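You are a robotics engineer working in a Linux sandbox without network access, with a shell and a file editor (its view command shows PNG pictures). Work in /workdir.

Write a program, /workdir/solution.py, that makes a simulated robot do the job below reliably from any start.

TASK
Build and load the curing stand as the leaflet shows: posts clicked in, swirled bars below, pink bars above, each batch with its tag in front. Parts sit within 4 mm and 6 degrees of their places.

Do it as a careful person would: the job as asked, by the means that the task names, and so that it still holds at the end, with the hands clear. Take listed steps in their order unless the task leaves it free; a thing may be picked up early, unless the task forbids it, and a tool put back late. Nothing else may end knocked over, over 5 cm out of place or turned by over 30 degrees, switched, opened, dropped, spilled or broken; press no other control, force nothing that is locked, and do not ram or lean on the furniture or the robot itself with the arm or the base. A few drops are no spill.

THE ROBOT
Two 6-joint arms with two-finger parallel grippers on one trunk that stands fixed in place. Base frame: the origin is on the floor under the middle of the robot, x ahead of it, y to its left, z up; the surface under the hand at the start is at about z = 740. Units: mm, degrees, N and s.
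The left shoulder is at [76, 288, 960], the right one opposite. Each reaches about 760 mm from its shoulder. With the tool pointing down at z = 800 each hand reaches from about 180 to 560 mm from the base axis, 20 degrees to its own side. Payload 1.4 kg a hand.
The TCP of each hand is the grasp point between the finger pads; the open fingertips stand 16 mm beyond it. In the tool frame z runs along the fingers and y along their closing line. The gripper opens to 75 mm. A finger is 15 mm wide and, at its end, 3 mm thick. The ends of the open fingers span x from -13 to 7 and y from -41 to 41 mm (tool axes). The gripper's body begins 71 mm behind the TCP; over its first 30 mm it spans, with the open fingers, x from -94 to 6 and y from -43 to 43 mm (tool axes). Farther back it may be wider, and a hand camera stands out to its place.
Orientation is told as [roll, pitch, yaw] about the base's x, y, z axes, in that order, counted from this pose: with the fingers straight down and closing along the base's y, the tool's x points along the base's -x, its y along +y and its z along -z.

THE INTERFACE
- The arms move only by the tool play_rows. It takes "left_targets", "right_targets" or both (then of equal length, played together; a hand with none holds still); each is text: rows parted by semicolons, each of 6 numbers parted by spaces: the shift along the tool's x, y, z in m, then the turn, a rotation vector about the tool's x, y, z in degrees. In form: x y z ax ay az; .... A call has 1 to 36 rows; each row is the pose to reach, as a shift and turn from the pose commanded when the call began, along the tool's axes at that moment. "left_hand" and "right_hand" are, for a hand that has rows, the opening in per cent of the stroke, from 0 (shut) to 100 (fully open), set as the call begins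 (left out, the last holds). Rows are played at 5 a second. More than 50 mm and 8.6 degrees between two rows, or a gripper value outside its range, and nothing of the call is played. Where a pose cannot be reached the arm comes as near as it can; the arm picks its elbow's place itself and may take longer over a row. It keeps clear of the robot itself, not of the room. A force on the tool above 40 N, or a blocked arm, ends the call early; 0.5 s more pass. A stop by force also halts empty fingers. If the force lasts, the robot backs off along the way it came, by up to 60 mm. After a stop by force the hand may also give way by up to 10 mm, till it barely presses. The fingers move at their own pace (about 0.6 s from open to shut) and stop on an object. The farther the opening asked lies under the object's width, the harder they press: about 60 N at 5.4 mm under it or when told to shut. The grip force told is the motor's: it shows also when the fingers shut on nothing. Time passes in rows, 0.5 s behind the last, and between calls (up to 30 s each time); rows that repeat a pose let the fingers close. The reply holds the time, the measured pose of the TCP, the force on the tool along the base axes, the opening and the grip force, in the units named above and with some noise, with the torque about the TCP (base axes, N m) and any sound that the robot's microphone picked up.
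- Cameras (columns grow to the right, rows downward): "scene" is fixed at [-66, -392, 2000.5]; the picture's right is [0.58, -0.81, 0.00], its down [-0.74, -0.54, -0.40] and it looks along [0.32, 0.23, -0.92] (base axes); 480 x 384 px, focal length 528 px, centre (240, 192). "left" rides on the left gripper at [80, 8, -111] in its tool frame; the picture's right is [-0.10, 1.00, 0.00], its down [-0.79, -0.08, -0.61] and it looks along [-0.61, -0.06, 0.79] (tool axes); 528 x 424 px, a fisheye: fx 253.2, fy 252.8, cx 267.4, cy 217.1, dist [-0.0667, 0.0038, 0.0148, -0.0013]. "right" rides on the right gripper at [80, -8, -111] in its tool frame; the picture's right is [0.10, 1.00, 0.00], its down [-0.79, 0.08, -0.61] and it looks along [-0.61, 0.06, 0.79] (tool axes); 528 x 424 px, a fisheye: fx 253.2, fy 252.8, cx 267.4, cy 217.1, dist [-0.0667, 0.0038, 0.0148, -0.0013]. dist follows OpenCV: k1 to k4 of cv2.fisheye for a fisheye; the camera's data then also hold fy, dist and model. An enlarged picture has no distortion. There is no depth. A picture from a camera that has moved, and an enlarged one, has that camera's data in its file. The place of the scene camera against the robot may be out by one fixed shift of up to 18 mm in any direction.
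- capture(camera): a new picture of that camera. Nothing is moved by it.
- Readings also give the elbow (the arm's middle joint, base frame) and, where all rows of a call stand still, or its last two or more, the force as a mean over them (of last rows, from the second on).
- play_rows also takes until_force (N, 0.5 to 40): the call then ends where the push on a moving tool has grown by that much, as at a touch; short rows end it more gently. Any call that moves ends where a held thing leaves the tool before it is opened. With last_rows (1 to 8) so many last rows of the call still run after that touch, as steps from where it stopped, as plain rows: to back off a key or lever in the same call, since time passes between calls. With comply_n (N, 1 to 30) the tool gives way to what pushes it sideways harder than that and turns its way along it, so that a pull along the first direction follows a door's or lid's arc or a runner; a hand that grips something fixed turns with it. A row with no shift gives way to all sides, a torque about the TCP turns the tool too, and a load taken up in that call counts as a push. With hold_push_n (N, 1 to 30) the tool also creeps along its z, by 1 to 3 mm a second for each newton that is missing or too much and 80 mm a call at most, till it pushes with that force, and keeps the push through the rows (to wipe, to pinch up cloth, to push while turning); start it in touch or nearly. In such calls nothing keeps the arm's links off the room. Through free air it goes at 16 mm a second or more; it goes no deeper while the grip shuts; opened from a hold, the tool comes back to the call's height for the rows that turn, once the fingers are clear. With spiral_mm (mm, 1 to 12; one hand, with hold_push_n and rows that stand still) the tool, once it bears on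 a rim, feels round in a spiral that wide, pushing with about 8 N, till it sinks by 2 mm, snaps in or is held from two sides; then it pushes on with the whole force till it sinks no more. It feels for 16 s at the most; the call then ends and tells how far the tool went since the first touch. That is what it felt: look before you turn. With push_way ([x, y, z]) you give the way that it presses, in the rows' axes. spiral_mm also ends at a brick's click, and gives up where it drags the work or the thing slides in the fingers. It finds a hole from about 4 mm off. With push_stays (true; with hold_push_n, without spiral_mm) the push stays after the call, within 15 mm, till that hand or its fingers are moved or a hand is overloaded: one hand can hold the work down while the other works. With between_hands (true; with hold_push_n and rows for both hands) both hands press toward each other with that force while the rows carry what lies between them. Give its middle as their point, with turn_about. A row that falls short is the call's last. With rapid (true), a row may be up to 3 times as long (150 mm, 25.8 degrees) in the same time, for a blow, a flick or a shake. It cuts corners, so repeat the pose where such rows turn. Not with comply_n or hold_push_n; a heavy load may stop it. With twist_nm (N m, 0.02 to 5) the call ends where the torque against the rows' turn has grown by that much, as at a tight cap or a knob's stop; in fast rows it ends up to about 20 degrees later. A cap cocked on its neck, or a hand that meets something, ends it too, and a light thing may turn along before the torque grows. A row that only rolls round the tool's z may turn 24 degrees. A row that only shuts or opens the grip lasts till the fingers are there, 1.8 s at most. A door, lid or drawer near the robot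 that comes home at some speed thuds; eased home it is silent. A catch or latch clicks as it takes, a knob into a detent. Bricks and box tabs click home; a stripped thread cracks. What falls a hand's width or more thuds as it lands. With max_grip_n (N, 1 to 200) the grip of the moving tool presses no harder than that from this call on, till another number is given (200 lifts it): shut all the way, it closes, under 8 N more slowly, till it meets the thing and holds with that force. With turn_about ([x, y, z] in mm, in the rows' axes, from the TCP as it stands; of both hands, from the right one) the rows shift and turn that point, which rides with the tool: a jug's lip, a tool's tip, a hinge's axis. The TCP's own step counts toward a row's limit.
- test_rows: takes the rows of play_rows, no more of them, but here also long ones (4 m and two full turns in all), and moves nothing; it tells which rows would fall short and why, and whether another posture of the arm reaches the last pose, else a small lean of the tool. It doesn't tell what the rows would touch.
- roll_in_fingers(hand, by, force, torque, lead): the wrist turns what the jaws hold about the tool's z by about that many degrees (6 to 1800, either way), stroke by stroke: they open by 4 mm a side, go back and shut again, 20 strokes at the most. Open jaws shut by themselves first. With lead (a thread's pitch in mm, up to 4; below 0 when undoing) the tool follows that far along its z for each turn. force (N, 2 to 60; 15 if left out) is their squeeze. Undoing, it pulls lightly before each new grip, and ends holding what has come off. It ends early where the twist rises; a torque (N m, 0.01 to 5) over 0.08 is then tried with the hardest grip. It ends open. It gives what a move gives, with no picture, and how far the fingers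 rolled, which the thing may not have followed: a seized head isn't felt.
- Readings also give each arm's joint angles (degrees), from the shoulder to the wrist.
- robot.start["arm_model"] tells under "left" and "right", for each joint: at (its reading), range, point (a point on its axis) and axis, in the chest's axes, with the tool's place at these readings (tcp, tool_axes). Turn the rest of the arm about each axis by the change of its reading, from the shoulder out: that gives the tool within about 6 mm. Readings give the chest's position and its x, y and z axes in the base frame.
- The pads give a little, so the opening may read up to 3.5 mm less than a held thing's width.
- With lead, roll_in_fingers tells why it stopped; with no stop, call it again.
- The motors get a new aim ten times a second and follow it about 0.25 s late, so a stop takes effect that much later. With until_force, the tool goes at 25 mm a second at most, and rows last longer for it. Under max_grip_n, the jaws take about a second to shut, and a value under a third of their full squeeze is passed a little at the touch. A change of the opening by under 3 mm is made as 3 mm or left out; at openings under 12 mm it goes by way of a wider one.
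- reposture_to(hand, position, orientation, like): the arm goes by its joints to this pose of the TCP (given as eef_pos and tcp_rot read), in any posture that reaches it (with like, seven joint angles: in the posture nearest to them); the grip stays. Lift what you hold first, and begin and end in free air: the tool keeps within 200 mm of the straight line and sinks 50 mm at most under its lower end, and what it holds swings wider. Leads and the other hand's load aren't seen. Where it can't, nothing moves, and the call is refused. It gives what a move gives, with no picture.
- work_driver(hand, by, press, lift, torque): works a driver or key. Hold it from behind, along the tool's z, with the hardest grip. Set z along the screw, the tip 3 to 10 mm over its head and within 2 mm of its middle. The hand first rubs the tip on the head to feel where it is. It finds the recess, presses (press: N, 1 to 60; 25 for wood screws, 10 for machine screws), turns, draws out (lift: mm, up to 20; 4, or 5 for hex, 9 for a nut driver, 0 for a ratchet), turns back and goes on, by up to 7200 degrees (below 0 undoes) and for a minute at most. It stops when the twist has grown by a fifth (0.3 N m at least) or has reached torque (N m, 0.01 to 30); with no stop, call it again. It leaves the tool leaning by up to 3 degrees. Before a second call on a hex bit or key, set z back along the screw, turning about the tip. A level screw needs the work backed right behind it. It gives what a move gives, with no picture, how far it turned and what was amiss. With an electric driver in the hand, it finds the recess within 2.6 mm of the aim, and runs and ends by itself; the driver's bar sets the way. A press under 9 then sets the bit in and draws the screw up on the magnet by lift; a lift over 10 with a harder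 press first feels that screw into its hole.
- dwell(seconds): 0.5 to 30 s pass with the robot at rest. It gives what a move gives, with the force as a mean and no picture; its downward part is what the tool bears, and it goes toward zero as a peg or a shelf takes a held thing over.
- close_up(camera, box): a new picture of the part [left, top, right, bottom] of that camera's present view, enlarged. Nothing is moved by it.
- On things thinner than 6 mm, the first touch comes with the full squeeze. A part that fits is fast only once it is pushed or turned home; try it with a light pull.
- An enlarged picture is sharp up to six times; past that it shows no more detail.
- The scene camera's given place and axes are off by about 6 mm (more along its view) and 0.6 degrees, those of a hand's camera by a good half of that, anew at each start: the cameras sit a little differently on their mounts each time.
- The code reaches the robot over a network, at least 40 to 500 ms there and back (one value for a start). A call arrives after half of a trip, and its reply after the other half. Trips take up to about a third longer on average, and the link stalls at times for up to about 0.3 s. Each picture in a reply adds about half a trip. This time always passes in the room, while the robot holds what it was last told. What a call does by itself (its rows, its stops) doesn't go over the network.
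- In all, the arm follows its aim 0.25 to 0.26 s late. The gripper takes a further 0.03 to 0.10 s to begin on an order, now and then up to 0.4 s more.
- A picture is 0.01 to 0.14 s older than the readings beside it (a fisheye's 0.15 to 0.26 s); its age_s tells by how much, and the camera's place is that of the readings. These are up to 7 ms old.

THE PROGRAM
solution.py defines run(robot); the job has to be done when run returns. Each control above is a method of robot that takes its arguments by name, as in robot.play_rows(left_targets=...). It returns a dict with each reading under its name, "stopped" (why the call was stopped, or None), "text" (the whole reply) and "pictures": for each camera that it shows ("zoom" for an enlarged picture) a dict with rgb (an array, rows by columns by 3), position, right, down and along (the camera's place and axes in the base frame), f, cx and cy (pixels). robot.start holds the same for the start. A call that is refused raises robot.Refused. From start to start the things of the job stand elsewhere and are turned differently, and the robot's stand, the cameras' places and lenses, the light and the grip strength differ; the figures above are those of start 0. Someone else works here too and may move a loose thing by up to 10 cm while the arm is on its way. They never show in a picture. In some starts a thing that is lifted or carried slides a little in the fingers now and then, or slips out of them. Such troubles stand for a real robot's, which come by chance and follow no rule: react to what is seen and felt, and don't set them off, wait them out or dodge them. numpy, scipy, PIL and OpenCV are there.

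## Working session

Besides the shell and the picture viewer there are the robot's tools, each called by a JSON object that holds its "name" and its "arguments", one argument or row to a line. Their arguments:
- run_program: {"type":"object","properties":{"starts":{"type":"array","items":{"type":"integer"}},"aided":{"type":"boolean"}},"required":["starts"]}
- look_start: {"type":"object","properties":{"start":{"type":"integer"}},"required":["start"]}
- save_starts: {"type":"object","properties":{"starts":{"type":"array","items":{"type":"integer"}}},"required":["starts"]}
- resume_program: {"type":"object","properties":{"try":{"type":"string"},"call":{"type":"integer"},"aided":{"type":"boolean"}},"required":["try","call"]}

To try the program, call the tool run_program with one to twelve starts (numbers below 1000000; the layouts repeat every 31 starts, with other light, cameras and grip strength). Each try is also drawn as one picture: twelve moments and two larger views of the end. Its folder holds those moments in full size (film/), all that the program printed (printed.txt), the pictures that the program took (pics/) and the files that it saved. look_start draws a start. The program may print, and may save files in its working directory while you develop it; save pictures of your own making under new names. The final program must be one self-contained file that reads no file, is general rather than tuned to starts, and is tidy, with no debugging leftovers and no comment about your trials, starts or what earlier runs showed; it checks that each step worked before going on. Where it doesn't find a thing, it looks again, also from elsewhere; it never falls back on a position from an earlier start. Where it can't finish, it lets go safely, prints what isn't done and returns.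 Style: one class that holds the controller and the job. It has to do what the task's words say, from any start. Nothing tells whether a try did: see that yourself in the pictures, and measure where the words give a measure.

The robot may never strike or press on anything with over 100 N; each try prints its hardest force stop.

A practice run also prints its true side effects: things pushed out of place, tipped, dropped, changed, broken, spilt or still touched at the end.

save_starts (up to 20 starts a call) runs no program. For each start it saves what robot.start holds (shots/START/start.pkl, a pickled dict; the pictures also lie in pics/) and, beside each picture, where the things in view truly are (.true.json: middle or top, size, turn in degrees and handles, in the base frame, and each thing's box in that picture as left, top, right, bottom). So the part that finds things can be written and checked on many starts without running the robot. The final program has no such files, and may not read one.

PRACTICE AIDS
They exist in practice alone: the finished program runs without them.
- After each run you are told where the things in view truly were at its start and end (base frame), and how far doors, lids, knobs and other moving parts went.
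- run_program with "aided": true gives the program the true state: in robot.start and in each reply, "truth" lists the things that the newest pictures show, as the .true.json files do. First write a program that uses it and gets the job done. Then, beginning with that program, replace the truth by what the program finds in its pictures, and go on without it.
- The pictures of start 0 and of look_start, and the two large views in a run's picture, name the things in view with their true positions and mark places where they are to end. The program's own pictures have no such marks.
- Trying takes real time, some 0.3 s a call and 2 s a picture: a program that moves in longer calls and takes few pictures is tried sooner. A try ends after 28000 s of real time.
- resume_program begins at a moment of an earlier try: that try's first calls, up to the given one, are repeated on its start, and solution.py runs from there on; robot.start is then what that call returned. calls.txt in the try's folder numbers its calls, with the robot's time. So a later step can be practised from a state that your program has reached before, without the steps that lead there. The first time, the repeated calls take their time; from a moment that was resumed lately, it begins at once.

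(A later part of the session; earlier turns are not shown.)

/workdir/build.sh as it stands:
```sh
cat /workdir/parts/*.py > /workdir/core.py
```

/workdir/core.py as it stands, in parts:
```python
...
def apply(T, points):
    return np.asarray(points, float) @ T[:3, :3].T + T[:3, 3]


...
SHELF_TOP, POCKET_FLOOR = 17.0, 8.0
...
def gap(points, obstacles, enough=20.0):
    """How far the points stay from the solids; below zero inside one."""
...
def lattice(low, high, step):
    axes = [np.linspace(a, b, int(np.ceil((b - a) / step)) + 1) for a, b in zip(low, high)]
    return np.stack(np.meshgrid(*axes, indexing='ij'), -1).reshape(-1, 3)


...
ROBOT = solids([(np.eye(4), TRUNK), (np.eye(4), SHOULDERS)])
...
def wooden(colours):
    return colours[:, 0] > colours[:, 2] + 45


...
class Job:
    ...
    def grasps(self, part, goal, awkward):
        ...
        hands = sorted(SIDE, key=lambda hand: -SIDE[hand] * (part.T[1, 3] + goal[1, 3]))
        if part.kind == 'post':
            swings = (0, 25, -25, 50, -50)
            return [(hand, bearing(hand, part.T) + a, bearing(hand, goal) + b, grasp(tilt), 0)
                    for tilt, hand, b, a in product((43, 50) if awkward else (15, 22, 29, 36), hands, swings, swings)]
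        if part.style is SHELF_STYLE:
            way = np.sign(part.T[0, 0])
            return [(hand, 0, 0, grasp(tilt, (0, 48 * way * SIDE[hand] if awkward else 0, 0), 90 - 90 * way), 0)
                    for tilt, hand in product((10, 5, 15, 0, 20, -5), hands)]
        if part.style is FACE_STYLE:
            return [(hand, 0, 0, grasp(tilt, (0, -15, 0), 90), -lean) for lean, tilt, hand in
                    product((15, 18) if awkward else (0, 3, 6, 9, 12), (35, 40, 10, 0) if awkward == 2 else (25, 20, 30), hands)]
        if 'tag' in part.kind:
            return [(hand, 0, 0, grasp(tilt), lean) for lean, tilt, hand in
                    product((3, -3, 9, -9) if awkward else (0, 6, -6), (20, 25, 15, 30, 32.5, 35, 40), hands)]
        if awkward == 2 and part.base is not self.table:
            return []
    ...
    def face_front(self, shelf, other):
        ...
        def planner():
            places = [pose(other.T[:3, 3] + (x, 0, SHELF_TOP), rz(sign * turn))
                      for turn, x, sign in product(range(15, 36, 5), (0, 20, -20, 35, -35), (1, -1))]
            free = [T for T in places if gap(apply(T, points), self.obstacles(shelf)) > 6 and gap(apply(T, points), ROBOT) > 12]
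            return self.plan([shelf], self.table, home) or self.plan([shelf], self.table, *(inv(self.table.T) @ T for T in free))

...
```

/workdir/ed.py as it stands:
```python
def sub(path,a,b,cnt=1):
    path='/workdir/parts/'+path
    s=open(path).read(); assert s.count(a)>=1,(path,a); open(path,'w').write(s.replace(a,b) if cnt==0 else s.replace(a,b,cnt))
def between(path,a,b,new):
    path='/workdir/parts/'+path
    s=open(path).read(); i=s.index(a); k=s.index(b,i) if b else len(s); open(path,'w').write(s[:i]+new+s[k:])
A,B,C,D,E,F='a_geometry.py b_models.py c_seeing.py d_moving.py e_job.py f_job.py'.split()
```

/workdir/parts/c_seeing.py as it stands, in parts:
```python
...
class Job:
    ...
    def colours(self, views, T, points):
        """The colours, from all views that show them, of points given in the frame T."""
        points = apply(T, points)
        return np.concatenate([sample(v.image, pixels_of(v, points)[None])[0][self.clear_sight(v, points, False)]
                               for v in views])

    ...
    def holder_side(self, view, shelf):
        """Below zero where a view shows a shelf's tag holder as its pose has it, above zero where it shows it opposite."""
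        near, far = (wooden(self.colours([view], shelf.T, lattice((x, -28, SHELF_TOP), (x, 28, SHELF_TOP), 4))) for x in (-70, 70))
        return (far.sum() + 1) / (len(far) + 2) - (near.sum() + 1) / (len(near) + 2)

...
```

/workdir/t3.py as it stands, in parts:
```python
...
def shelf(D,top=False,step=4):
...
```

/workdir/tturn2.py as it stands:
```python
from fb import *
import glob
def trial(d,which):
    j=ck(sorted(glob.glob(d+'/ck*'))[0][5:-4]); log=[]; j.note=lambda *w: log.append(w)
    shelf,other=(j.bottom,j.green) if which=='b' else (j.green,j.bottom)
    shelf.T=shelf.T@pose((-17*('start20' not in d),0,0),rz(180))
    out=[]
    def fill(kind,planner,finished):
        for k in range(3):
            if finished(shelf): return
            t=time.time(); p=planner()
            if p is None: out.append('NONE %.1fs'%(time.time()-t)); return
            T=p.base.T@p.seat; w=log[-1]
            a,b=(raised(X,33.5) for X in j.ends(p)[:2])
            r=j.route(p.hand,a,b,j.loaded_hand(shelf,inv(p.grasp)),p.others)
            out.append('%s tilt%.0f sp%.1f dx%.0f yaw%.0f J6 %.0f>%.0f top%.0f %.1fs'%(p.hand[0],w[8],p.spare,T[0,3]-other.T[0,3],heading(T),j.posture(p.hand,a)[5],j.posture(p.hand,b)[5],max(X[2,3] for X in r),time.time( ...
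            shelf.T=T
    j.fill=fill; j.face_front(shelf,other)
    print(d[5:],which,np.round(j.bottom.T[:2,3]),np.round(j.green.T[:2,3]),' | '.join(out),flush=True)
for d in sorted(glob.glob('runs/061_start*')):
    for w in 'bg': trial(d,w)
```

```bash
cd /workdir; cat > e39.py <<'E'
from ed import *
sub(F,"for tilt, hand in product((10, 5, 15, 0, 20, -5), hands)]","for tilt, hand in product((10, 5, 15, 0, 20, -5, -12, -20), hands)]")
sub(F,"(0, 20, -20, 35, -35), (1, -1))]","(0, 20, -20, 32, -32, 42, -42), (1, -1))]")
sub(F,"gap(apply(T, points), ROBOT) > 12]","gap(apply(T, points), ROBOT) > 9]")
E
python3 e39.py; sh build.sh; python3 tturn2.py | grep " b "; cp whole.py solution.py; cat whole.py; awk 'length>130{print FILENAME": "FNR": "length}' parts/*.py
```

```text
061_start188 b [411. -25.] [264. -11.] l tilt0 sp8.0 dx42 yaw20 J6 41>-103 top906 0.6s | r tilt10 sp8.0 dx148 yaw-0 J6 -25>-34 top836 0.1s
061_start20 b [454.  32.] [286.  12.] l tilt5 sp8.0 dx32 yaw25 J6 35>-103 top890 0.6s | l tilt10 sp8.0 dx168 yaw0 J6 72>34 top841 0.1s
061_start21 b [413.  17.] [261.  39.] r tilt-5 sp8.0 dx42 yaw-20 J6 -37>101 top910 0.9s | l tilt10 sp8.0 dx152 yaw-1 J6 25>36 top837 0.1s
061_start22 b [401.  35.] [245.  17.] NONE 0.1s
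061_start23 b [472.  90.] [307.  70.] l tilt-5 sp8.0 dx20 yaw30 J6 24>-101 top885 0.6s | l tilt10 sp8.0 dx165 yaw-1 J6 69>25 top838 0.1s
061_start24 b [413. -23.] [249. -22.] l tilt0 sp5.0 dx42 yaw15 J6 44>-104 top904 0.6s | r tilt10 sp8.0 dx163 yaw2 J6 -29>-30 top836 0.1s
061_start25 b [454.  32.] [288.  22.] l tilt0 sp8.0 dx20 yaw20 J6 39>-101 top906 0.5s | l tilt10 sp8.0 dx166 yaw2 J6 71>40 top841 0.1s
061_start26 b [422. -68.] [269. -61.] l tilt10 sp5.0 dx42 yaw20 J6 47>-103 top925 0.7s | r tilt10 sp8.0 dx153 yaw0 J6 -19>-28 top834 0.1s
061_start27 b [466.  18.] [299.  29.] l tilt5 sp8.0 dx20 yaw25 J6 40>-101 top906 0.6s | l tilt10 sp8.0 dx167 yaw1 J6 74>39 top845 0.1s
061_start28 b [418. -59.] [253. -69.] r tilt-12 sp2.5 dx42 yaw-15 J6 -31>108 top911 0.8s | r tilt5 sp8.0 dx165 yaw-1 J6 -56>-34 top836 0.1s
061_start29 b [409. -13.] [256. -27.] l tilt-5 sp8.0 dx42 yaw15 J6 41>-102 top900 0.5s | r tilt10 sp8.0 dx153 yaw0 J6 -36>-41 top837 0.1s
061_start30 b [398.  75.] [240.  65.] NONE 0.1s
import sys; sys.path.insert(0,'/workdir')
from dev import *
def run(robot):
    j=Dev(robot); guarded(j,j.work)
parts/c_seeing.py: 427: 131
parts/d_moving.py: 31: 137
parts/f_job.py: 104: 345
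```

```bash
cd /workdir; cat > e40.py <<'E'
from ed import *
sub(C,'''        near, far = (wooden(self.colours([view], shelf.T, lattice((x, -28, SHELF_TOP), (x, 28, SHELF_TOP), 4))) for x in (-70, 70))
''','''        walls = (lattice((x, -28, SHELF_TOP), (x, 28, SHELF_TOP), 4) for x in (-70, 70))
        near, far = (wooden(self.colours([view], shelf.T, wall)) for wall in walls)
''')
E
python3 e40.py; sh build.sh; cp whole.py solution.py; python3 tturn2.py | head -3
```

```text
061_start188 b [411. -25.] [264. -11.] l tilt0 sp8.0 dx42 yaw20 J6 41>-103 top906 0.6s | r tilt10 sp8.0 dx148 yaw-0 J6 -25>-34 top836 0.1s
061_start188 g [411. -25.] [264. -11.] l tilt-20 sp8.0 dx-42 yaw20 J6 46>-102 top951 1.6s | r tilt-5 sp8.0 dx-148 yaw-0 J6 -16>-45 top830 0.2s
061_start20 b [454.  32.] [286.  12.] l tilt5 sp8.0 dx32 yaw25 J6 35>-103 top890 0.6s | l tilt10 sp8.0 dx168 yaw0 J6 72>34 top841 0.1s
Traceback (most recent call last):
  File "/workdir/tturn2.py", line 21, in <module>
    for w in 'bg': trial(d,w)
                   ~~~~~^^^^^
  File "/workdir/tturn2.py", line 19, in trial
    print(d[5:],which,np.round(j.bottom.T[:2,3]),np.round(j.green.T[:2,3]),' | '.join(out),flush=True)
    ~~~~~^^^^^^^^^^^^^^^^^^^^^^^^^^^^^^^^^^^^^^^^^^^^^^^^^^^^^^^^^^^^^^^^^^^^^^^^^^^^^^^^^^^^^^^^^^^^^
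BrokenPipeError: [Errno 32] Broken pipe
Exception ignored on flushing sys.stdout:
BrokenPipeError: [Errno 32] Broken pipe
```

{"name": "run_program", "arguments": {
  "starts": [20,51,82,22,53,25,29,158,189,190,191,192]
}}

```text
start 20: the program ran to its end; ended at 1371 s after 734 calls; force stops 0; side effects: none; picture: runs/064_start20/film.png
truly, at the start (base frame, mm): bottom slatted shelf middle [452.0, 27.0, 748.0], turned 89.0 degrees; green-ended shelf middle [284.0, 10.0, 748.0], turned -90.0 degrees; swirled soap bar middle [245.0, 270.0, 770.0], turned -99.0 degrees; swirled soap bar middle [316.0, 301.0, 770.0], turned -95.0 degrees; swirled soap bar middle [381.0, 309.0, 770.0], turned -82.0 degrees; swirled soap bar middle [435.0, 295.0, 770.0], turned -95.0 degrees; swirled soap bar middle [500.0, 307.0, 770.0], turned -88.0 degrees; swirled soap bar middle [584.0, 281.0, 770.0], turned -109.0 degrees; batch tag middle [559.0, 172.0, 764.0], turned -87.0 degrees; rose clay soap bar middle [261.0, -278.0, 770.0], turned -84.0 degrees; rose clay soap bar middle [328.0, -246.0, 770.0], turned -94.0 degrees; rose clay soap bar middle [387.0, -210.0, 770.0], turned -95.0 degrees; rose clay soap bar middle [450.0, -205.0, 770.0], turned -87.0 degrees; rose clay soap bar middle [501.0, -253.0, 770.0], turned -91.0 degrees; rose clay soap bar middle [570.0, -235.0, 770.0], turned -68.0 degrees; batch tag middle [574.0, -97.0, 764.0], turned -87.0 degrees
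truly, at the end (base frame, mm): bottom slatted shelf middle [453.0, 27.0, 748.0], turned -90.0 degrees; green-ended shelf middle [453.0, 26.0, 851.0], turned -90.0 degrees; swirled soap bar middle [462.0, -93.0, 778.0], turned -180.0 degrees; swirled soap bar middle [461.0, -46.0, 778.0], turned 180.0 degrees; swirled soap bar middle [463.0, 3.0, 778.0], turned 0.0 degrees; swirled soap bar middle [460.0, 51.0, 778.0], turned -180.0 degrees; swirled soap bar middle [462.0, 98.0, 778.0], turned 0.0 degrees; swirled soap bar middle [460.0, 147.0, 778.0], turned 180.0 degrees; batch tag middle [396.0, 27.0, 763.0], turned -90.0 degrees; rose clay soap bar middle [462.0, 146.0, 880.0], turned 1.0 degrees; rose clay soap bar middle [461.0, 98.0, 880.0], turned 0.0 degrees; rose clay soap bar middle [461.0, 52.0, 880.0], turned -180.0 degrees; rose clay soap bar middle [460.0, 3.0, 880.0], turned -180.0 degrees; rose clay soap bar middle [460.0, -45.0, 880.0], turned -180.0 degrees; rose clay soap bar middle [461.0, -93.0, 880.0], turned -180.0 degrees; batch tag middle [396.0, 26.0, 865.0], turned -90.0 degrees
The stand is built and loaded.

start 51: the program ran to its end; ended at 1489 s after 732 calls; force stops 0; side effects: none; picture: runs/064_start51/film.png
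truly, at the start (base frame, mm): bottom slatted shelf middle [452.0, 27.0, 748.0], turned 89.0 degrees; green-ended shelf middle [284.0, 10.0, 748.0], turned -90.0 degrees; swirled soap bar middle [245.0, 269.0, 770.0], turned -99.0 degrees; swirled soap bar middle [316.0, 301.0, 770.0], turned -95.0 degrees; swirled soap bar middle [381.0, 308.0, 770.0], turned -82.0 degrees; swirled soap bar middle [435.0, 295.0, 770.0], turned -95.0 degrees; swirled soap bar middle [501.0, 307.0, 770.0], turned -88.0 degrees; swirled soap bar middle [584.0, 281.0, 770.0], turned -109.0 degrees; batch tag middle [560.0, 172.0, 764.0], turned -87.0 degrees; rose clay soap bar middle [261.0, -278.0, 770.0], turned -84.0 degrees; rose clay soap bar middle [328.0, -246.0, 770.0], turned -94.0 degrees; rose clay soap bar middle [387.0, -210.0, 770.0], turned -95.0 degrees; rose clay soap bar middle [450.0, -205.0, 770.0], turned -87.0 degrees; rose clay soap bar middle [501.0, -253.0, 770.0], turned -91.0 degrees; rose clay soap bar middle [570.0, -236.0, 770.0], turned -68.0 degrees; batch tag middle [574.0, -98.0, 764.0], turned -87.0 degrees
truly, at the end (base frame, mm): bottom slatted shelf middle [452.0, 26.0, 748.0], turned -92.0 degrees; green-ended shelf middle [452.0, 26.0, 851.0], turned -91.0 degrees; swirled soap bar middle [456.0, -94.0, 778.0], turned -2.0 degrees; swirled soap bar middle [458.0, -47.0, 778.0], turned 178.0 degrees; swirled soap bar middle [458.0, 1.0, 778.0], turned -1.0 degrees; swirled soap bar middle [460.0, 50.0, 778.0], turned 178.0 degrees; swirled soap bar middle [463.0, 97.0, 778.0], turned -2.0 degrees; swirled soap bar middle [464.0, 146.0, 778.0], turned 179.0 degrees; batch tag middle [395.0, 27.0, 763.0], turned -91.0 degrees; rose clay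 soap bar middle [464.0, 144.0, 880.0], turned -1.0 degrees; rose clay soap bar middle [462.0, 98.0, 880.0], turned -1.0 degrees; rose clay soap bar middle [462.0, 49.0, 880.0], turned 179.0 degrees; rose clay soap bar middle [459.0, 3.0, 880.0], turned 179.0 degrees; rose clay soap bar middle [459.0, -46.0, 880.0], turned 179.0 degrees; rose clay soap bar middle [458.0, -93.0, 880.0], turned 179.0 degrees; batch tag middle [393.0, 27.0, 865.0], turned -91.0 degrees
The stand is built and loaded.

start 82: the program ran to its end; ended at 1304 s after 721 calls; force stops 0; side effects: none; picture: runs/064_start82/film.png
truly, at the start (base frame, mm): bottom slatted shelf middle [452.0, 27.0, 748.0], turned 89.0 degrees; green-ended shelf middle [284.0, 10.0, 748.0], turned -90.0 degrees; swirled soap bar middle [245.0, 270.0, 770.0], turned -99.0 degrees; swirled soap bar middle [316.0, 301.0, 770.0], turned -95.0 degrees; swirled soap bar middle [381.0, 309.0, 770.0], turned -82.0 degrees; swirled soap bar middle [435.0, 295.0, 770.0], turned -95.0 degrees; swirled soap bar middle [500.0, 307.0, 770.0], turned -88.0 degrees; swirled soap bar middle [584.0, 281.0, 770.0], turned -109.0 degrees; batch tag middle [559.0, 172.0, 764.0], turned -87.0 degrees; rose clay soap bar middle [261.0, -278.0, 770.0], turned -84.0 degrees; rose clay soap bar middle [328.0, -246.0, 770.0], turned -94.0 degrees; rose clay soap bar middle [387.0, -210.0, 770.0], turned -95.0 degrees; rose clay soap bar middle [450.0, -205.0, 770.0], turned -87.0 degrees; rose clay soap bar middle [501.0, -253.0, 770.0], turned -91.0 degrees; rose clay soap bar middle [570.0, -235.0, 770.0], turned -68.0 degrees; batch tag middle [574.0, -97.0, 764.0], turned -87.0 degrees
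truly, at the end (base frame, mm): bottom slatted shelf middle [450.0, 26.0, 748.0], turned -91.0 degrees; green-ended shelf middle [449.0, 26.0, 851.0], turned -91.0 degrees; swirled soap bar middle [456.0, -95.0, 778.0], turned -1.0 degrees; swirled soap bar middle [456.0, -46.0, 778.0], turned 179.0 degrees; swirled soap bar middle [458.0, 2.0, 778.0], turned -1.0 degrees; swirled soap bar middle [458.0, 48.0, 778.0], turned 179.0 degrees; swirled soap bar middle [460.0, 97.0, 778.0], turned -1.0 degrees; swirled soap bar middle [460.0, 146.0, 778.0], turned 179.0 degrees; batch tag middle [393.0, 27.0, 763.0], turned -91.0 degrees; rose clay soap bar middle [461.0, 146.0, 880.0], turned -1.0 degrees; rose clay soap bar middle [460.0, 98.0, 880.0], turned -1.0 degrees; rose clay soap bar middle [459.0, 51.0, 880.0], turned 180.0 degrees; rose clay soap bar middle [458.0, 3.0, 880.0], turned 179.0 degrees; rose clay soap bar middle [457.0, -45.0, 880.0], turned 179.0 degrees; rose clay soap bar middle [456.0, -93.0, 880.0], turned 179.0 degrees; batch tag middle [393.0, 27.0, 865.0], turned -91.0 degrees
The stand is built and loaded.

start 22: the program ran to its end; ended at 1370 s after 661 calls; force stops 0; side effects: none; picture: runs/064_start22/film.png
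truly, at the start (base frame, mm): bottom slatted shelf middle [403.0, 40.0, 748.0], turned -91.0 degrees; green-ended shelf middle [230.0, 20.0, 748.0], turned -90.0 degrees; swirled soap bar middle [195.0, 292.0, 770.0], turned -92.0 degrees; swirled soap bar middle [244.0, 257.0, 770.0], turned -87.0 degrees; swirled soap bar middle [305.0, 278.0, 770.0], turned -81.0 degrees; swirled soap bar middle [393.0, 297.0, 770.0], turned -78.0 degrees; swirled soap bar middle [452.0, 284.0, 770.0], turned -90.0 degrees; swirled soap bar middle [517.0, 311.0, 770.0], turned -88.0 degrees; batch tag middle [528.0, 166.0, 764.0], turned -91.0 degrees; rose clay soap bar middle [306.0, -323.0, 770.0], turned -104.0 degrees; rose clay soap bar middle [224.0, -234.0, 770.0], turned -88.0 degrees; rose clay soap bar middle [307.0, -213.0, 770.0], turned -74.0 degrees; rose clay soap bar middle [390.0, -217.0, 770.0], turned -65.0 degrees; rose clay soap bar middle [451.0, -213.0, 770.0], turned -88.0 degrees; rose clay soap bar middle [529.0, -257.0, 770.0], turned -92.0 degrees; batch tag middle [522.0, -104.0, 764.0], turned -91.0 degrees
truly, at the end (base frame, mm): bottom slatted shelf middle [404.0, 40.0, 748.0], turned -91.0 degrees; green-ended shelf middle [404.0, 40.0, 851.0], turned -91.0 degrees; swirled soap bar middle [413.0, 161.0, 778.0], turned -1.0 degrees; swirled soap bar middle [411.0, -81.0, 778.0], turned -2.0 degrees; swirled soap bar middle [410.0, -32.0, 778.0], turned -2.0 degrees; swirled soap bar middle [411.0, 16.0, 778.0], turned -1.0 degrees; swirled soap bar middle [411.0, 64.0, 778.0], turned -1.0 degrees; swirled soap bar middle [413.0, 111.0, 778.0], turned -1.0 degrees; batch tag middle [346.0, 42.0, 763.0], turned -91.0 degrees; rose clay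 soap bar middle [414.0, 65.0, 880.0], turned 179.0 degrees; rose clay soap bar middle [414.0, 159.0, 880.0], turned -1.0 degrees; rose clay soap bar middle [415.0, 111.0, 880.0], turned -1.0 degrees; rose clay soap bar middle [411.0, 16.0, 880.0], turned 180.0 degrees; rose clay soap bar middle [411.0, -33.0, 880.0], turned -1.0 degrees; rose clay soap bar middle [410.0, -79.0, 880.0], turned -1.0 degrees; batch tag middle [348.0, 40.0, 865.0], turned -91.0 degrees
The stand is built and loaded.

start 53: the program ran to its end; ended at 1252 s after 765 calls; force stops 0; side effects: none; picture: runs/064_start53/film.png
truly, at the start (base frame, mm): bottom slatted shelf middle [403.0, 40.0, 748.0], turned -91.0 degrees; green-ended shelf middle [230.0, 20.0, 748.0], turned -90.0 degrees; swirled soap bar middle [195.0, 291.0, 770.0], turned -92.0 degrees; swirled soap bar middle [244.0, 257.0, 770.0], turned -87.0 degrees; swirled soap bar middle [305.0, 278.0, 770.0], turned -81.0 degrees; swirled soap bar middle [393.0, 297.0, 770.0], turned -78.0 degrees; swirled soap bar middle [453.0, 284.0, 770.0], turned -90.0 degrees; swirled soap bar middle [517.0, 311.0, 770.0], turned -88.0 degrees; batch tag middle [528.0, 165.0, 764.0], turned -91.0 degrees; rose clay soap bar middle [306.0, -323.0, 770.0], turned -104.0 degrees; rose clay soap bar middle [224.0, -234.0, 770.0], turned -88.0 degrees; rose clay soap bar middle [306.0, -213.0, 770.0], turned -74.0 degrees; rose clay soap bar middle [389.0, -217.0, 770.0], turned -65.0 degrees; rose clay soap bar middle [451.0, -213.0, 770.0], turned -88.0 degrees; rose clay soap bar middle [529.0, -257.0, 770.0], turned -92.0 degrees; batch tag middle [522.0, -105.0, 764.0], turned -91.0 degrees
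truly, at the end (base frame, mm): bottom slatted shelf middle [404.0, 40.0, 748.0], turned -91.0 degrees; green-ended shelf middle [404.0, 40.0, 851.0], turned -91.0 degrees; swirled soap bar middle [412.0, 161.0, 778.0], turned -1.0 degrees; swirled soap bar middle [411.0, -79.0, 778.0], turned -1.0 degrees; swirled soap bar middle [411.0, -33.0, 778.0], turned -1.0 degrees; swirled soap bar middle [412.0, 16.0, 778.0], turned -1.0 degrees; swirled soap bar middle [413.0, 63.0, 778.0], turned -1.0 degrees; swirled soap bar middle [413.0, 112.0, 778.0], turned -1.0 degrees; batch tag middle [346.0, 42.0, 763.0], turned -91.0 degrees; rose clay soap bar middle [413.0, 65.0, 880.0], turned 180.0 degrees; rose clay soap bar middle [415.0, 160.0, 880.0], turned 0.0 degrees; rose clay soap bar middle [414.0, 111.0, 880.0], turned -1.0 degrees; rose clay soap bar middle [413.0, 16.0, 880.0], turned 179.0 degrees; rose clay soap bar middle [411.0, -31.0, 880.0], turned -1.0 degrees; rose clay soap bar middle [411.0, -79.0, 880.0], turned -1.0 degrees; batch tag middle [346.0, 40.0, 865.0], turned -91.0 degrees
The stand is built and loaded.

start 25: the program ran to its end; ended at 1406 s after 765 calls; force stops 0; side effects: none; picture: runs/064_start25/film.png
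truly, at the start (base frame, mm): bottom slatted shelf middle [455.0, 29.0, 748.0], turned -89.0 degrees; green-ended shelf middle [289.0, 23.0, 748.0], turned -92.0 degrees; swirled soap bar middle [240.0, 285.0, 770.0], turned -87.0 degrees; swirled soap bar middle [321.0, 311.0, 770.0], turned -67.0 degrees; swirled soap bar middle [387.0, 259.0, 770.0], turned -100.0 degrees; swirled soap bar middle [444.0, 292.0, 770.0], turned -91.0 degrees; swirled soap bar middle [496.0, 261.0, 770.0], turned -96.0 degrees; swirled soap bar middle [583.0, 306.0, 770.0], turned -92.0 degrees; batch tag middle [575.0, 173.0, 764.0], turned -89.0 degrees; rose clay soap bar middle [242.0, -232.0, 770.0], turned -74.0 degrees; rose clay soap bar middle [326.0, -276.0, 770.0], turned -82.0 degrees; rose clay soap bar middle [382.0, -240.0, 770.0], turned -95.0 degrees; rose clay soap bar middle [434.0, -256.0, 770.0], turned -84.0 degrees; rose clay soap bar middle [503.0, -264.0, 770.0], turned -110.0 degrees; rose clay soap bar middle [609.0, -241.0, 770.0], turned -87.0 degrees; batch tag middle [581.0, -97.0, 764.0], turned -89.0 degrees
truly, at the end (base frame, mm): bottom slatted shelf middle [455.0, 27.0, 748.0], turned -89.0 degrees; green-ended shelf middle [455.0, 26.0, 851.0], turned -89.0 degrees; swirled soap bar middle [464.0, -92.0, 778.0], turned 1.0 degrees; swirled soap bar middle [464.0, -46.0, 778.0], turned 1.0 degrees; swirled soap bar middle [465.0, 3.0, 778.0], turned -179.0 degrees; swirled soap bar middle [465.0, 50.0, 778.0], turned 1.0 degrees; swirled soap bar middle [463.0, 98.0, 778.0], turned -179.0 degrees; swirled soap bar middle [462.0, 147.0, 778.0], turned 0.0 degrees; batch tag middle [398.0, 27.0, 763.0], turned -89.0 degrees; rose clay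 soap bar middle [463.0, 98.0, 880.0], turned 1.0 degrees; rose clay soap bar middle [463.0, 145.0, 880.0], turned 1.0 degrees; rose clay soap bar middle [464.0, 50.0, 880.0], turned -179.0 degrees; rose clay soap bar middle [464.0, 3.0, 880.0], turned -179.0 degrees; rose clay soap bar middle [465.0, -46.0, 880.0], turned -179.0 degrees; rose clay soap bar middle [466.0, -93.0, 880.0], turned 1.0 degrees; batch tag middle [398.0, 25.0, 865.0], turned -89.0 degrees
The stand is built and loaded.

start 29: the program ran to its end; ended at 1366 s after 735 calls; force stops 0; side effects: none; picture: runs/064_start29/film.png
truly, at the start (base frame, mm): bottom slatted shelf middle [407.0, -5.0, 748.0], turned -89.0 degrees; green-ended shelf middle [254.0, -20.0, 748.0], turned -90.0 degrees; swirled soap bar middle [186.0, 233.0, 770.0], turned -85.0 degrees; swirled soap bar middle [274.0, 255.0, 770.0], turned -75.0 degrees; swirled soap bar middle [339.0, 233.0, 770.0], turned -95.0 degrees; swirled soap bar middle [390.0, 261.0, 770.0], turned -91.0 degrees; swirled soap bar middle [437.0, 248.0, 770.0], turned -89.0 degrees; swirled soap bar middle [517.0, 249.0, 770.0], turned -97.0 degrees; batch tag middle [533.0, 115.0, 764.0], turned -90.0 degrees; rose clay soap bar middle [220.0, -295.0, 770.0], turned -86.0 degrees; rose clay soap bar middle [270.0, -275.0, 770.0], turned -95.0 degrees; rose clay soap bar middle [328.0, -253.0, 770.0], turned -103.0 degrees; rose clay soap bar middle [405.0, -265.0, 770.0], turned -88.0 degrees; rose clay soap bar middle [459.0, -237.0, 770.0], turned -96.0 degrees; rose clay soap bar middle [547.0, -296.0, 770.0], turned -74.0 degrees; batch tag middle [533.0, -155.0, 764.0], turned -90.0 degrees
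truly, at the end (base frame, mm): bottom slatted shelf middle [407.0, -5.0, 748.0], turned -89.0 degrees; green-ended shelf middle [406.0, -6.0, 851.0], turned -89.0 degrees; swirled soap bar middle [415.0, 114.0, 778.0], turned -180.0 degrees; swirled soap bar middle [416.0, -126.0, 778.0], turned 1.0 degrees; swirled soap bar middle [415.0, -77.0, 778.0], turned 1.0 degrees; swirled soap bar middle [416.0, -30.0, 778.0], turned 0.0 degrees; swirled soap bar middle [414.0, 18.0, 778.0], turned 1.0 degrees; swirled soap bar middle [414.0, 68.0, 778.0], turned -179.0 degrees; batch tag middle [349.0, -5.0, 763.0], turned -89.0 degrees; rose clay soap bar middle [413.0, 66.0, 880.0], turned -179.0 degrees; rose clay soap bar middle [414.0, 114.0, 880.0], turned 1.0 degrees; rose clay soap bar middle [415.0, 20.0, 880.0], turned -179.0 degrees; rose clay soap bar middle [415.0, -125.0, 880.0], turned 1.0 degrees; rose clay soap bar middle [415.0, -78.0, 880.0], turned 1.0 degrees; rose clay soap bar middle [414.0, -30.0, 880.0], turned 1.0 degrees; batch tag middle [349.0, -6.0, 865.0], turned -89.0 degrees
The stand is built and loaded.

start 158: the program ran to its end; ended at 1318 s after 727 calls; force stops 0; side effects: none; picture: runs/064_start158/film.png
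truly, at the start (base frame, mm): bottom slatted shelf middle [472.0, -29.0, 748.0], turned -88.0 degrees; green-ended shelf middle [302.0, -31.0, 748.0], turned -93.0 degrees; swirled soap bar middle [266.0, 224.0, 770.0], turned -100.0 degrees; swirled soap bar middle [328.0, 269.0, 770.0], turned -96.0 degrees; swirled soap bar middle [382.0, 224.0, 770.0], turned -97.0 degrees; swirled soap bar middle [439.0, 209.0, 770.0], turned -95.0 degrees; swirled soap bar middle [510.0, 244.0, 770.0], turned -95.0 degrees; swirled soap bar middle [581.0, 239.0, 770.0], turned -73.0 degrees; batch tag middle [601.0, 110.0, 764.0], turned -90.0 degrees; rose clay soap bar middle [263.0, -299.0, 770.0], turned -95.0 degrees; rose clay soap bar middle [329.0, -301.0, 770.0], turned -87.0 degrees; rose clay soap bar middle [384.0, -318.0, 770.0], turned -91.0 degrees; rose clay soap bar middle [430.0, -266.0, 770.0], turned -89.0 degrees; rose clay soap bar middle [481.0, -302.0, 770.0], turned -94.0 degrees; rose clay soap bar middle [553.0, -279.0, 770.0], turned -106.0 degrees; batch tag middle [603.0, -160.0, 764.0], turned -90.0 degrees
truly, at the end (base frame, mm): bottom slatted shelf middle [470.0, -29.0, 748.0], turned -89.0 degrees; green-ended shelf middle [471.0, -30.0, 851.0], turned -89.0 degrees; swirled soap bar middle [481.0, -148.0, 778.0], turned -178.0 degrees; swirled soap bar middle [479.0, -100.0, 778.0], turned -178.0 degrees; swirled soap bar middle [482.0, -55.0, 778.0], turned 1.0 degrees; swirled soap bar middle [480.0, -3.0, 778.0], turned -179.0 degrees; swirled soap bar middle [476.0, 44.0, 778.0], turned -179.0 degrees; swirled soap bar middle [476.0, 90.0, 778.0], turned 1.0 degrees; batch tag middle [414.0, -30.0, 763.0], turned -89.0 degrees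; rose clay soap bar middle [477.0, 91.0, 880.0], turned 1.0 degrees; rose clay soap bar middle [477.0, 42.0, 880.0], turned 1.0 degrees; rose clay soap bar middle [476.0, -4.0, 880.0], turned 2.0 degrees; rose clay soap bar middle [478.0, -55.0, 880.0], turned -178.0 degrees; rose clay soap bar middle [480.0, -102.0, 880.0], turned 2.0 degrees; rose clay soap bar middle [481.0, -149.0, 880.0], turned -178.0 degrees; batch tag middle [414.0, -30.0, 865.0], turned -89.0 degrees
The stand is built and loaded.

start 189: the program ran to its end; ended at 1295 s after 704 calls; force stops 0; side effects: none; picture: runs/064_start189/film.png
truly, at the start (base frame, mm): bottom slatted shelf middle [472.0, -29.0, 748.0], turned -88.0 degrees; green-ended shelf middle [302.0, -31.0, 748.0], turned -93.0 degrees; swirled soap bar middle [266.0, 224.0, 770.0], turned -100.0 degrees; swirled soap bar middle [328.0, 269.0, 770.0], turned -96.0 degrees; swirled soap bar middle [382.0, 224.0, 770.0], turned -97.0 degrees; swirled soap bar middle [439.0, 209.0, 770.0], turned -95.0 degrees; swirled soap bar middle [510.0, 244.0, 770.0], turned -95.0 degrees; swirled soap bar middle [581.0, 239.0, 770.0], turned -73.0 degrees; batch tag middle [601.0, 110.0, 764.0], turned -90.0 degrees; rose clay soap bar middle [263.0, -299.0, 770.0], turned -95.0 degrees; rose clay soap bar middle [329.0, -301.0, 770.0], turned -87.0 degrees; rose clay soap bar middle [384.0, -318.0, 770.0], turned -91.0 degrees; rose clay soap bar middle [430.0, -266.0, 770.0], turned -89.0 degrees; rose clay soap bar middle [481.0, -302.0, 770.0], turned -94.0 degrees; rose clay soap bar middle [553.0, -279.0, 770.0], turned -106.0 degrees; batch tag middle [603.0, -160.0, 764.0], turned -90.0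 degrees
truly, at the end (base frame, mm): bottom slatted shelf middle [472.0, -28.0, 748.0], turned -88.0 degrees; green-ended shelf middle [473.0, -28.0, 851.0], turned -88.0 degrees; swirled soap bar middle [484.0, -147.0, 778.0], turned -178.0 degrees; swirled soap bar middle [483.0, -100.0, 778.0], turned -178.0 degrees; swirled soap bar middle [482.0, -52.0, 778.0], turned 2.0 degrees; swirled soap bar middle [479.0, -4.0, 778.0], turned -178.0 degrees; swirled soap bar middle [479.0, 42.0, 778.0], turned -178.0 degrees; swirled soap bar middle [477.0, 91.0, 778.0], turned 2.0 degrees; batch tag middle [414.0, -30.0, 763.0], turned -88.0 degrees; rose clay soap bar middle [477.0, 91.0, 880.0], turned 2.0 degrees; rose clay soap bar middle [479.0, 45.0, 880.0], turned 2.0 degrees; rose clay soap bar middle [480.0, -4.0, 880.0], turned -178.0 degrees; rose clay soap bar middle [482.0, -51.0, 880.0], turned -178.0 degrees; rose clay soap bar middle [483.0, -99.0, 880.0], turned 2.0 degrees; rose clay soap bar middle [485.0, -147.0, 880.0], turned -178.0 degrees; batch tag middle [416.0, -29.0, 865.0], turned -89.0 degrees
The stand is built and loaded.

start 190: the program ran to its end; ended at 1324 s after 706 calls; force stops 0; side effects: none; picture: runs/064_start190/film.png
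truly, at the start (base frame, mm): bottom slatted shelf middle [417.0, 76.0, 748.0], turned -94.0 degrees; green-ended shelf middle [245.0, 84.0, 748.0], turned -89.0 degrees; swirled soap bar middle [201.0, 346.0, 770.0], turned -86.0 degrees; swirled soap bar middle [253.0, 367.0, 770.0], turned -88.0 degrees; swirled soap bar middle [340.0, 316.0, 770.0], turned -94.0 degrees; swirled soap bar middle [392.0, 358.0, 770.0], turned -83.0 degrees; swirled soap bar middle [459.0, 361.0, 770.0], turned -98.0 degrees; swirled soap bar middle [519.0, 352.0, 770.0], turned -85.0 degrees; batch tag middle [544.0, 212.0, 764.0], turned -93.0 degrees; rose clay soap bar middle [213.0, -150.0, 770.0], turned -86.0 degrees; rose clay soap bar middle [273.0, -226.0, 770.0], turned -84.0 degrees; rose clay soap bar middle [325.0, -175.0, 770.0], turned -90.0 degrees; rose clay soap bar middle [389.0, -185.0, 770.0], turned -70.0 degrees; rose clay soap bar middle [455.0, -212.0, 770.0], turned -101.0 degrees; rose clay soap bar middle [545.0, -199.0, 770.0], turned -103.0 degrees; batch tag middle [532.0, -57.0, 764.0], turned -93.0 degrees
truly, at the end (base frame, mm): bottom slatted shelf middle [416.0, 76.0, 748.0], turned -95.0 degrees; green-ended shelf middle [417.0, 75.0, 851.0], turned -94.0 degrees; swirled soap bar middle [434.0, 193.0, 778.0], turned 175.0 degrees; swirled soap bar middle [415.0, -44.0, 778.0], turned -4.0 degrees; swirled soap bar middle [419.0, 3.0, 778.0], turned -5.0 degrees; swirled soap bar middle [421.0, 52.0, 778.0], turned -5.0 degrees; swirled soap bar middle [425.0, 100.0, 778.0], turned 176.0 degrees; swirled soap bar middle [430.0, 146.0, 778.0], turned -5.0 degrees; batch tag middle [360.0, 81.0, 763.0], turned -95.0 degrees; rose clay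 soap bar middle [434.0, 195.0, 880.0], turned -4.0 degrees; rose clay soap bar middle [432.0, 147.0, 880.0], turned -4.0 degrees; rose clay soap bar middle [427.0, 99.0, 880.0], turned -4.0 degrees; rose clay soap bar middle [423.0, 51.0, 880.0], turned 176.0 degrees; rose clay soap bar middle [420.0, 3.0, 880.0], turned 176.0 degrees; rose clay soap bar middle [417.0, -45.0, 880.0], turned 176.0 degrees; batch tag middle [359.0, 79.0, 865.0], turned -95.0 degrees
The stand is built and loaded.

start 191: the program ran to its end; ended at 1380 s after 738 calls; force stops 0; side effects: none; picture: runs/064_start191/film.png
truly, at the start (base frame, mm): bottom slatted shelf middle [415.0, -74.0, 748.0], turned -87.0 degrees; green-ended shelf middle [241.0, -55.0, 748.0], turned -90.0 degrees; swirled soap bar middle [206.0, 215.0, 770.0], turned -107.0 degrees; swirled soap bar middle [270.0, 175.0, 770.0], turned -88.0 degrees; swirled soap bar middle [327.0, 211.0, 770.0], turned -77.0 degrees; swirled soap bar middle [389.0, 211.0, 770.0], turned -93.0 degrees; swirled soap bar middle [458.0, 203.0, 770.0], turned -84.0 degrees; swirled soap bar middle [540.0, 148.0, 770.0], turned -85.0 degrees; batch tag middle [531.0, 52.0, 764.0], turned -89.0 degrees; rose clay soap bar middle [207.0, -312.0, 770.0], turned -98.0 degrees; rose clay soap bar middle [257.0, -355.0, 770.0], turned -91.0 degrees; rose clay soap bar middle [323.0, -336.0, 770.0], turned -80.0 degrees; rose clay soap bar middle [404.0, -325.0, 770.0], turned -94.0 degrees; rose clay soap bar middle [461.0, -348.0, 770.0], turned -85.0 degrees; rose clay soap bar middle [594.0, -321.0, 770.0], turned -102.0 degrees; batch tag middle [534.0, -218.0, 764.0], turned -89.0 degrees
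truly, at the end (base frame, mm): bottom slatted shelf middle [416.0, -74.0, 748.0], turned -87.0 degrees; green-ended shelf middle [416.0, -74.0, 851.0], turned -88.0 degrees; swirled soap bar middle [424.0, -97.0, 778.0], turned 3.0 degrees; swirled soap bar middle [428.0, -194.0, 778.0], turned -177.0 degrees; swirled soap bar middle [426.0, -146.0, 778.0], turned -177.0 degrees; swirled soap bar middle [423.0, -51.0, 778.0], turned 2.0 degrees; swirled soap bar middle [420.0, -2.0, 778.0], turned 2.0 degrees; swirled soap bar middle [419.0, 46.0, 778.0], turned 2.0 degrees; batch tag middle [357.0, -76.0, 763.0], turned -87.0 degrees; rose clay soap bar middle [425.0, -145.0, 880.0], turned -177.0 degrees; rose clay soap bar middle [419.0, 48.0, 880.0], turned 3.0 degrees; rose clay soap bar middle [429.0, -193.0, 880.0], turned 3.0 degrees; rose clay soap bar middle [422.0, -2.0, 880.0], turned -177.0 degrees; rose clay soap bar middle [424.0, -48.0, 880.0], turned -177.0 degrees; rose clay soap bar middle [425.0, -97.0, 880.0], turned 3.0 degrees; batch tag middle [360.0, -75.0, 865.0], turned -88.0 degrees
The stand is built and loaded.

start 192: the program ran to its end; ended at 1473 s after 747 calls; force stops 0; side effects: none; picture: runs/064_start192/film.png
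truly, at the start (base frame, mm): bottom slatted shelf middle [444.0, 89.0, 748.0], turned -86.0 degrees; green-ended shelf middle [252.0, 69.0, 748.0], turned -95.0 degrees; swirled soap bar middle [214.0, 338.0, 770.0], turned -87.0 degrees; swirled soap bar middle [275.0, 323.0, 770.0], turned -74.0 degrees; swirled soap bar middle [334.0, 329.0, 770.0], turned -85.0 degrees; swirled soap bar middle [392.0, 320.0, 770.0], turned -89.0 degrees; swirled soap bar middle [456.0, 353.0, 770.0], turned -102.0 degrees; swirled soap bar middle [566.0, 311.0, 770.0], turned -98.0 degrees; batch tag middle [562.0, 180.0, 764.0], turned -89.0 degrees; rose clay soap bar middle [193.0, -220.0, 770.0], turned -76.0 degrees; rose clay soap bar middle [258.0, -175.0, 770.0], turned -93.0 degrees; rose clay soap bar middle [336.0, -174.0, 770.0], turned -85.0 degrees; rose clay soap bar middle [393.0, -205.0, 770.0], turned -91.0 degrees; rose clay soap bar middle [453.0, -186.0, 770.0], turned -107.0 degrees; rose clay soap bar middle [526.0, -187.0, 770.0], turned -87.0 degrees; batch tag middle [568.0, -90.0, 764.0], turned -89.0 degrees
truly, at the end (base frame, mm): bottom slatted shelf middle [443.0, 89.0, 748.0], turned -87.0 degrees; green-ended shelf middle [443.0, 89.0, 851.0], turned -87.0 degrees; swirled soap bar middle [458.0, -31.0, 778.0], turned -177.0 degrees; swirled soap bar middle [454.0, 18.0, 778.0], turned 3.0 degrees; swirled soap bar middle [452.0, 65.0, 778.0], turned -177.0 degrees; swirled soap bar middle [451.0, 115.0, 778.0], turned 4.0 degrees; swirled soap bar middle [449.0, 161.0, 778.0], turned -177.0 degrees; swirled soap bar middle [444.0, 210.0, 778.0], turned -177.0 degrees; batch tag middle [385.0, 87.0, 763.0], turned -87.0 degrees; rose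 clay soap bar middle [459.0, -31.0, 880.0], turned -176.0 degrees; rose clay soap bar middle [444.0, 210.0, 880.0], turned 3.0 degrees; rose clay soap bar middle [448.0, 161.0, 880.0], turned 3.0 degrees; rose clay soap bar middle [451.0, 113.0, 880.0], turned -176.0 degrees; rose clay soap bar middle [453.0, 65.0, 880.0], turned -176.0 degrees; rose clay soap bar middle [456.0, 18.0, 880.0], turned -176.0 degrees; batch tag middle [385.0, 85.0, 865.0], turned -87.0 degrees
The stand is built and loaded.
```

```bash
cd /workdir; for d in runs/064_start*; do echo "== $d: $(grep -c TROUBLE $d/log.txt) troubles; $(grep TROUBLE $d/log.txt | cut -d' ' -f1,4- | tr '\n' ';' | cut -c1-260)  heard: $(grep -o "heard[^']*" $d/log.txt | sort | uniq -c | tr '\n' ' ' | cut -c1-200)"; done; awk '/holder/,/CHECKPOINT swirled_bar/' runs/064_start20/log.txt | grep -v pulse | cut -c1-190
```

```text
== runs/064_start158: 0 troubles;   heard:       4 heard: snap 
== runs/064_start189: 0 troubles;   heard:       4 heard: snap 
== runs/064_start190: 0 troubles;   heard:       4 heard: snap 
== runs/064_start191: 2 troubles; 35 the swirled bar slipped out;527 the pink bar slipped out;  heard:       4 heard: snap       1 heard: thud 
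== runs/064_start192: 1 troubles; 612 the fingers have no good hold of the pink bar;  heard:       4 heard: snap 
== runs/064_start20: 0 troubles;   heard:       4 heard: snap 
== runs/064_start22: 0 troubles;   heard:       4 heard: snap 
== runs/064_start25: 1 troubles; 37 the swirled bar slipped out;  heard:       4 heard: snap 
== runs/064_start29: 2 troubles; 189 the fingers have no good hold of the swirled bar;587 the pink bar slipped out;  heard:       4 heard: snap 
== runs/064_start51: 0 troubles;   heard:       4 heard: snap 
== runs/064_start53: 0 troubles;   heard:       4 heard: snap 
== runs/064_start82: 0 troubles;   heard:       4 heard: snap 
23 68 holder [0.88 -1.76]
23 68 plan bottom shelf 0 left turn 0 0 tilt 5.00 lean 0 at [0.00 0.00 14.0] open 26 spare 8 [5.0 4.1] J3 65.74
23 68 CHECKPOINT bottom_shelf
24 82 glide right [-0.17 1.20 0.86 0.20 0.31 0.18] q [-23.0 9.0 97.4 74.4 -1.55 19.8] [-0.21 -0.12 0.29 -0.57 -0.05 -0.07] [-1.00 1.00 -1.00 1.00 1.00 -1.00]
27 93 glide left [-1.14 -1.23 1.03 0.03 -0.20 0.02] q [-34.8 55.3 65.7 51.9 3.5 34.5] [0.26 0.34 -0.36 0.23 -0.14 -0.26] [-1.00 1.00 1.00 -1.00 1.00 1.00]
28 93 look left [432.3 31.3 790.4] jump [1.51 1.24 -0.09 -0.32 -0.29 -0.11] b1.00 g1.00 r1.00
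28 93 trim left 0.5x [0.67 -0.19 1.00 -0.27 -0.50 -0.10] st [0.20 0.05 0.00 0.00 0.00 0.05]
29 96 glide left [0.25 0.96 1.31 -0.07 0.14 0.19] q [-35.1 57.9 68.0 47.0 3.6 34.8] [-0.18 0.09 0.05 -0.31 0.13 -0.02] [0.00 1.00 1.00 -1.00 0.00 0.00]
29 96 trim left 1.0x [0.93 0.76 1.42 -0.34 -0.36 0.08] st [0.20 0.05 0.00 0.00 0.00 0.05]
29 96 at grasp [0.90 0.75 1.34 -0.34 -0.37 0.09]
30 98 closed 15.80 57.10
31 100 glide left [-0.39 1.18 -0.26 0.12 -0.01 -0.15] q [-35.1 55.3 65.0 53.2 3.6 34.9] [0.01 0.10 -0.29 0.16 -0.03 0.10] [-1.00 -1.00 -1.00 1.00 1.00 1.00]
33 114 glide left [-0.59 -0.09 1.47 -0.12 0.14 -0.41] q [-52.8 34.6 101.1 42.7 -4.6 -102.5] [-0.04 0.24 0.04 -0.27 0.14 0.40] [-1.00 1.00 1.00 -1.00 -1.00 -1.00]
34 114 look left [324.2 14.6 798.2] jump [2.18 0.61 -1.20 0.42 -0.18 0.14] g0.79
34 114 grip bottom shelf [-0.01 -0.02 -0.03 -0.13 -0.22 0.14] 0.99
36 118 trim left 3.4z* 1.3z* 0.5z [0.12 2.47 -1.61 0.35 0.29 0.30] st [0.20 -0.00 -0.10 -0.10 0.06 0.01]
37 119 glide left [-0.19 0.91 3.7 0.15 0.09 0.03] q [-52.9 37.0 103.1 38.4 -5.0 -102.7] [-0.01 0.45 0.19 -0.83 -0.03 0.04] [-1.00 1.00 1.00 -1.00 0.00 -1.00]
37 119 set down [-0.22 0.91 -0.27 0.14 0.09 0.03] [0.00 0.40 4.9]
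39 123 glide left [0.91 1.01 -0.32 0.14 0.05 0.09] q [-52.9 33.0 101.0 43.8 -4.9 -102.8] [-0.18 -0.08 0.11 -0.12 -0.03 0.10] [0.00 -1.00 -1.00 1.00 0.00 0.00]
40 123 look left [324.5 13.0 806.1] jump [-0.76 -0.90 -1.05 -0.07 0.21 -0.10] b0.98 g0.87
40 123 result bottom shelf [0.02 0.01 0.03 0.00 -0.02 0.00] 0.98
40 123 plan bottom shelf 0 left turn 0 0 tilt 10.00 lean 0 at [0.00 0.00 14.0] open 36 spare 8 [5.5 4.3] J3 99.76
40 123 CHECKPOINT bottom_shelf
43 142 glide left [2.35 -0.58 0.82 -0.11 -0.25 -0.02] q [-48.1 33.6 99.8 41.1 10.0 72.7] [-0.14 -0.14 0.46 -0.05 -0.05 0.20] [1.00 1.00 -1.00 -1.00 1.00 1.00]
44 142 look left [312.0 8.5 808.3] jump [-2.97 -2.14 1.30 -0.02 0.08 -0.40] b0.98 g0.95 r1.00
45 143 trim left 1.6y* 0.6x [0.88 -0.18 1.30 -0.09 -0.03 0.07] st [0.18 0.04 -0.06 -0.07 0.06 0.01]
46 143 look left [315.1 11.7 806.9] jump [1.16 1.08 -0.48 0.05 -0.08 0.26] b0.98 g0.91 r1.00
46 143 poise [2.11 0.85 0.87 -0.05 -0.10 0.27]
48 146 trim left 1.4x 1.1y 0.5x [-0.74 0.57 1.18 -0.31 0.89 0.21] st [0.18 0.04 -0.06 -0.10 0.04 0.01]
49 146 look left [311.9 11.6 807.2] jump [-0.15 0.32 -0.19 0.05 -0.09 0.02] b0.98 g0.94 r1.00
49 146 poise [-0.90 0.79 1.12 -0.28 0.81 0.27]
49 146 trim left 0.6x [-0.85 0.87 1.02 -0.27 0.81 0.23] st [0.18 0.04 -0.06 -0.10 0.04 0.01]
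50 149 glide left [-0.89 1.33 -0.29 0.05 0.05 0.10] q [-47.5 37.4 101.4 35.9 9.1 72.5] [0.02 0.20 -0.39 0.10 -0.03 -0.14] [0.00 1.00 1.00 -1.00 0.00 0.00]
51 150 trim left 2.2y* 0.4z [-0.23 0.09 0.72 -0.05 -0.17 0.08] st [0.15 0.04 -0.01 -0.14 -0.04 0.01]
51 150 at grasp [-0.22 0.09 0.69 -0.04 -0.18 0.07]
52 152 closed 15.80 57.00
53 155 glide left [-0.82 0.84 -0.44 0.16 0.13 -0.05] q [-47.8 33.5 99.2 41.8 9.9 72.5] [-0.01 -0.00 -0.12 -0.14 -0.05 -0.02] [0.00 -1.00 -1.00 1.00 -1.00 0.00]
54 160 glide left [-0.63 0.22 1.74 -0.41 0.01 0.15] q [-34.7 54.8 68.3 45.8 6.2 34.3] [-0.11 0.54 -0.56 0.25 0.27 -0.06] [1.00 1.00 1.00 -1.00 -1.00 -1.00]
55 160 look left [446.7 32.8 782.3] jump [-0.75 0.20 0.88 -0.11 0.13 -0.17] g1.00
55 160 grip bottom shelf [-0.01 -0.26 0.01 0.09 -0.08 0.09] 0.99
57 163 trim left 4.1z* 2.1z* 0.2z [0.31 -0.60 -0.68 -0.02 -0.12 0.07] st [0.15 -0.06 0.08 -0.24 -0.07 0.01]
58 165 glide left [0.03 -0.58 3.3 -0.10 0.11 0.05] q [-34.7 57.4 69.4 42.1 6.2 34.4] [0.04 0.25 0.34 -0.65 0.12 -0.04] [0.00 1.00 1.00 -1.00 -1.00 -1.00]
58 165 set down [0.05 -0.63 -0.67 -0.10 0.10 0.05] [-0.40 -0.40 2.20]
60 170 glide left [-1.14 0.74 -2.38 0.44 0.54 -0.09] q [-34.7 54.3 67.2 47.5 6.2 34.5] [0.05 -0.59 0.61 -0.68 -0.06 0.11] [0.00 -1.00 -1.00 1.00 0.00 0.00]
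61 170 look left [447.2 33.1 785.6] jump [0.33 0.49 -1.72 -0.06 -0.01 0.06] b0.99 g1.00 r1.00
61 170 result bottom shelf [0.00 -0.01 0.02 0.01 -0.03 0.00] 0.99
61 170 plan swirled bar 10 right turn 0 0 tilt 35.00 lean 0 at [0.00 0.00 13.0] open 52 spare 8 [12.0 16.3] J3 56.00
61 170 CHECKPOINT swirled_bar
```

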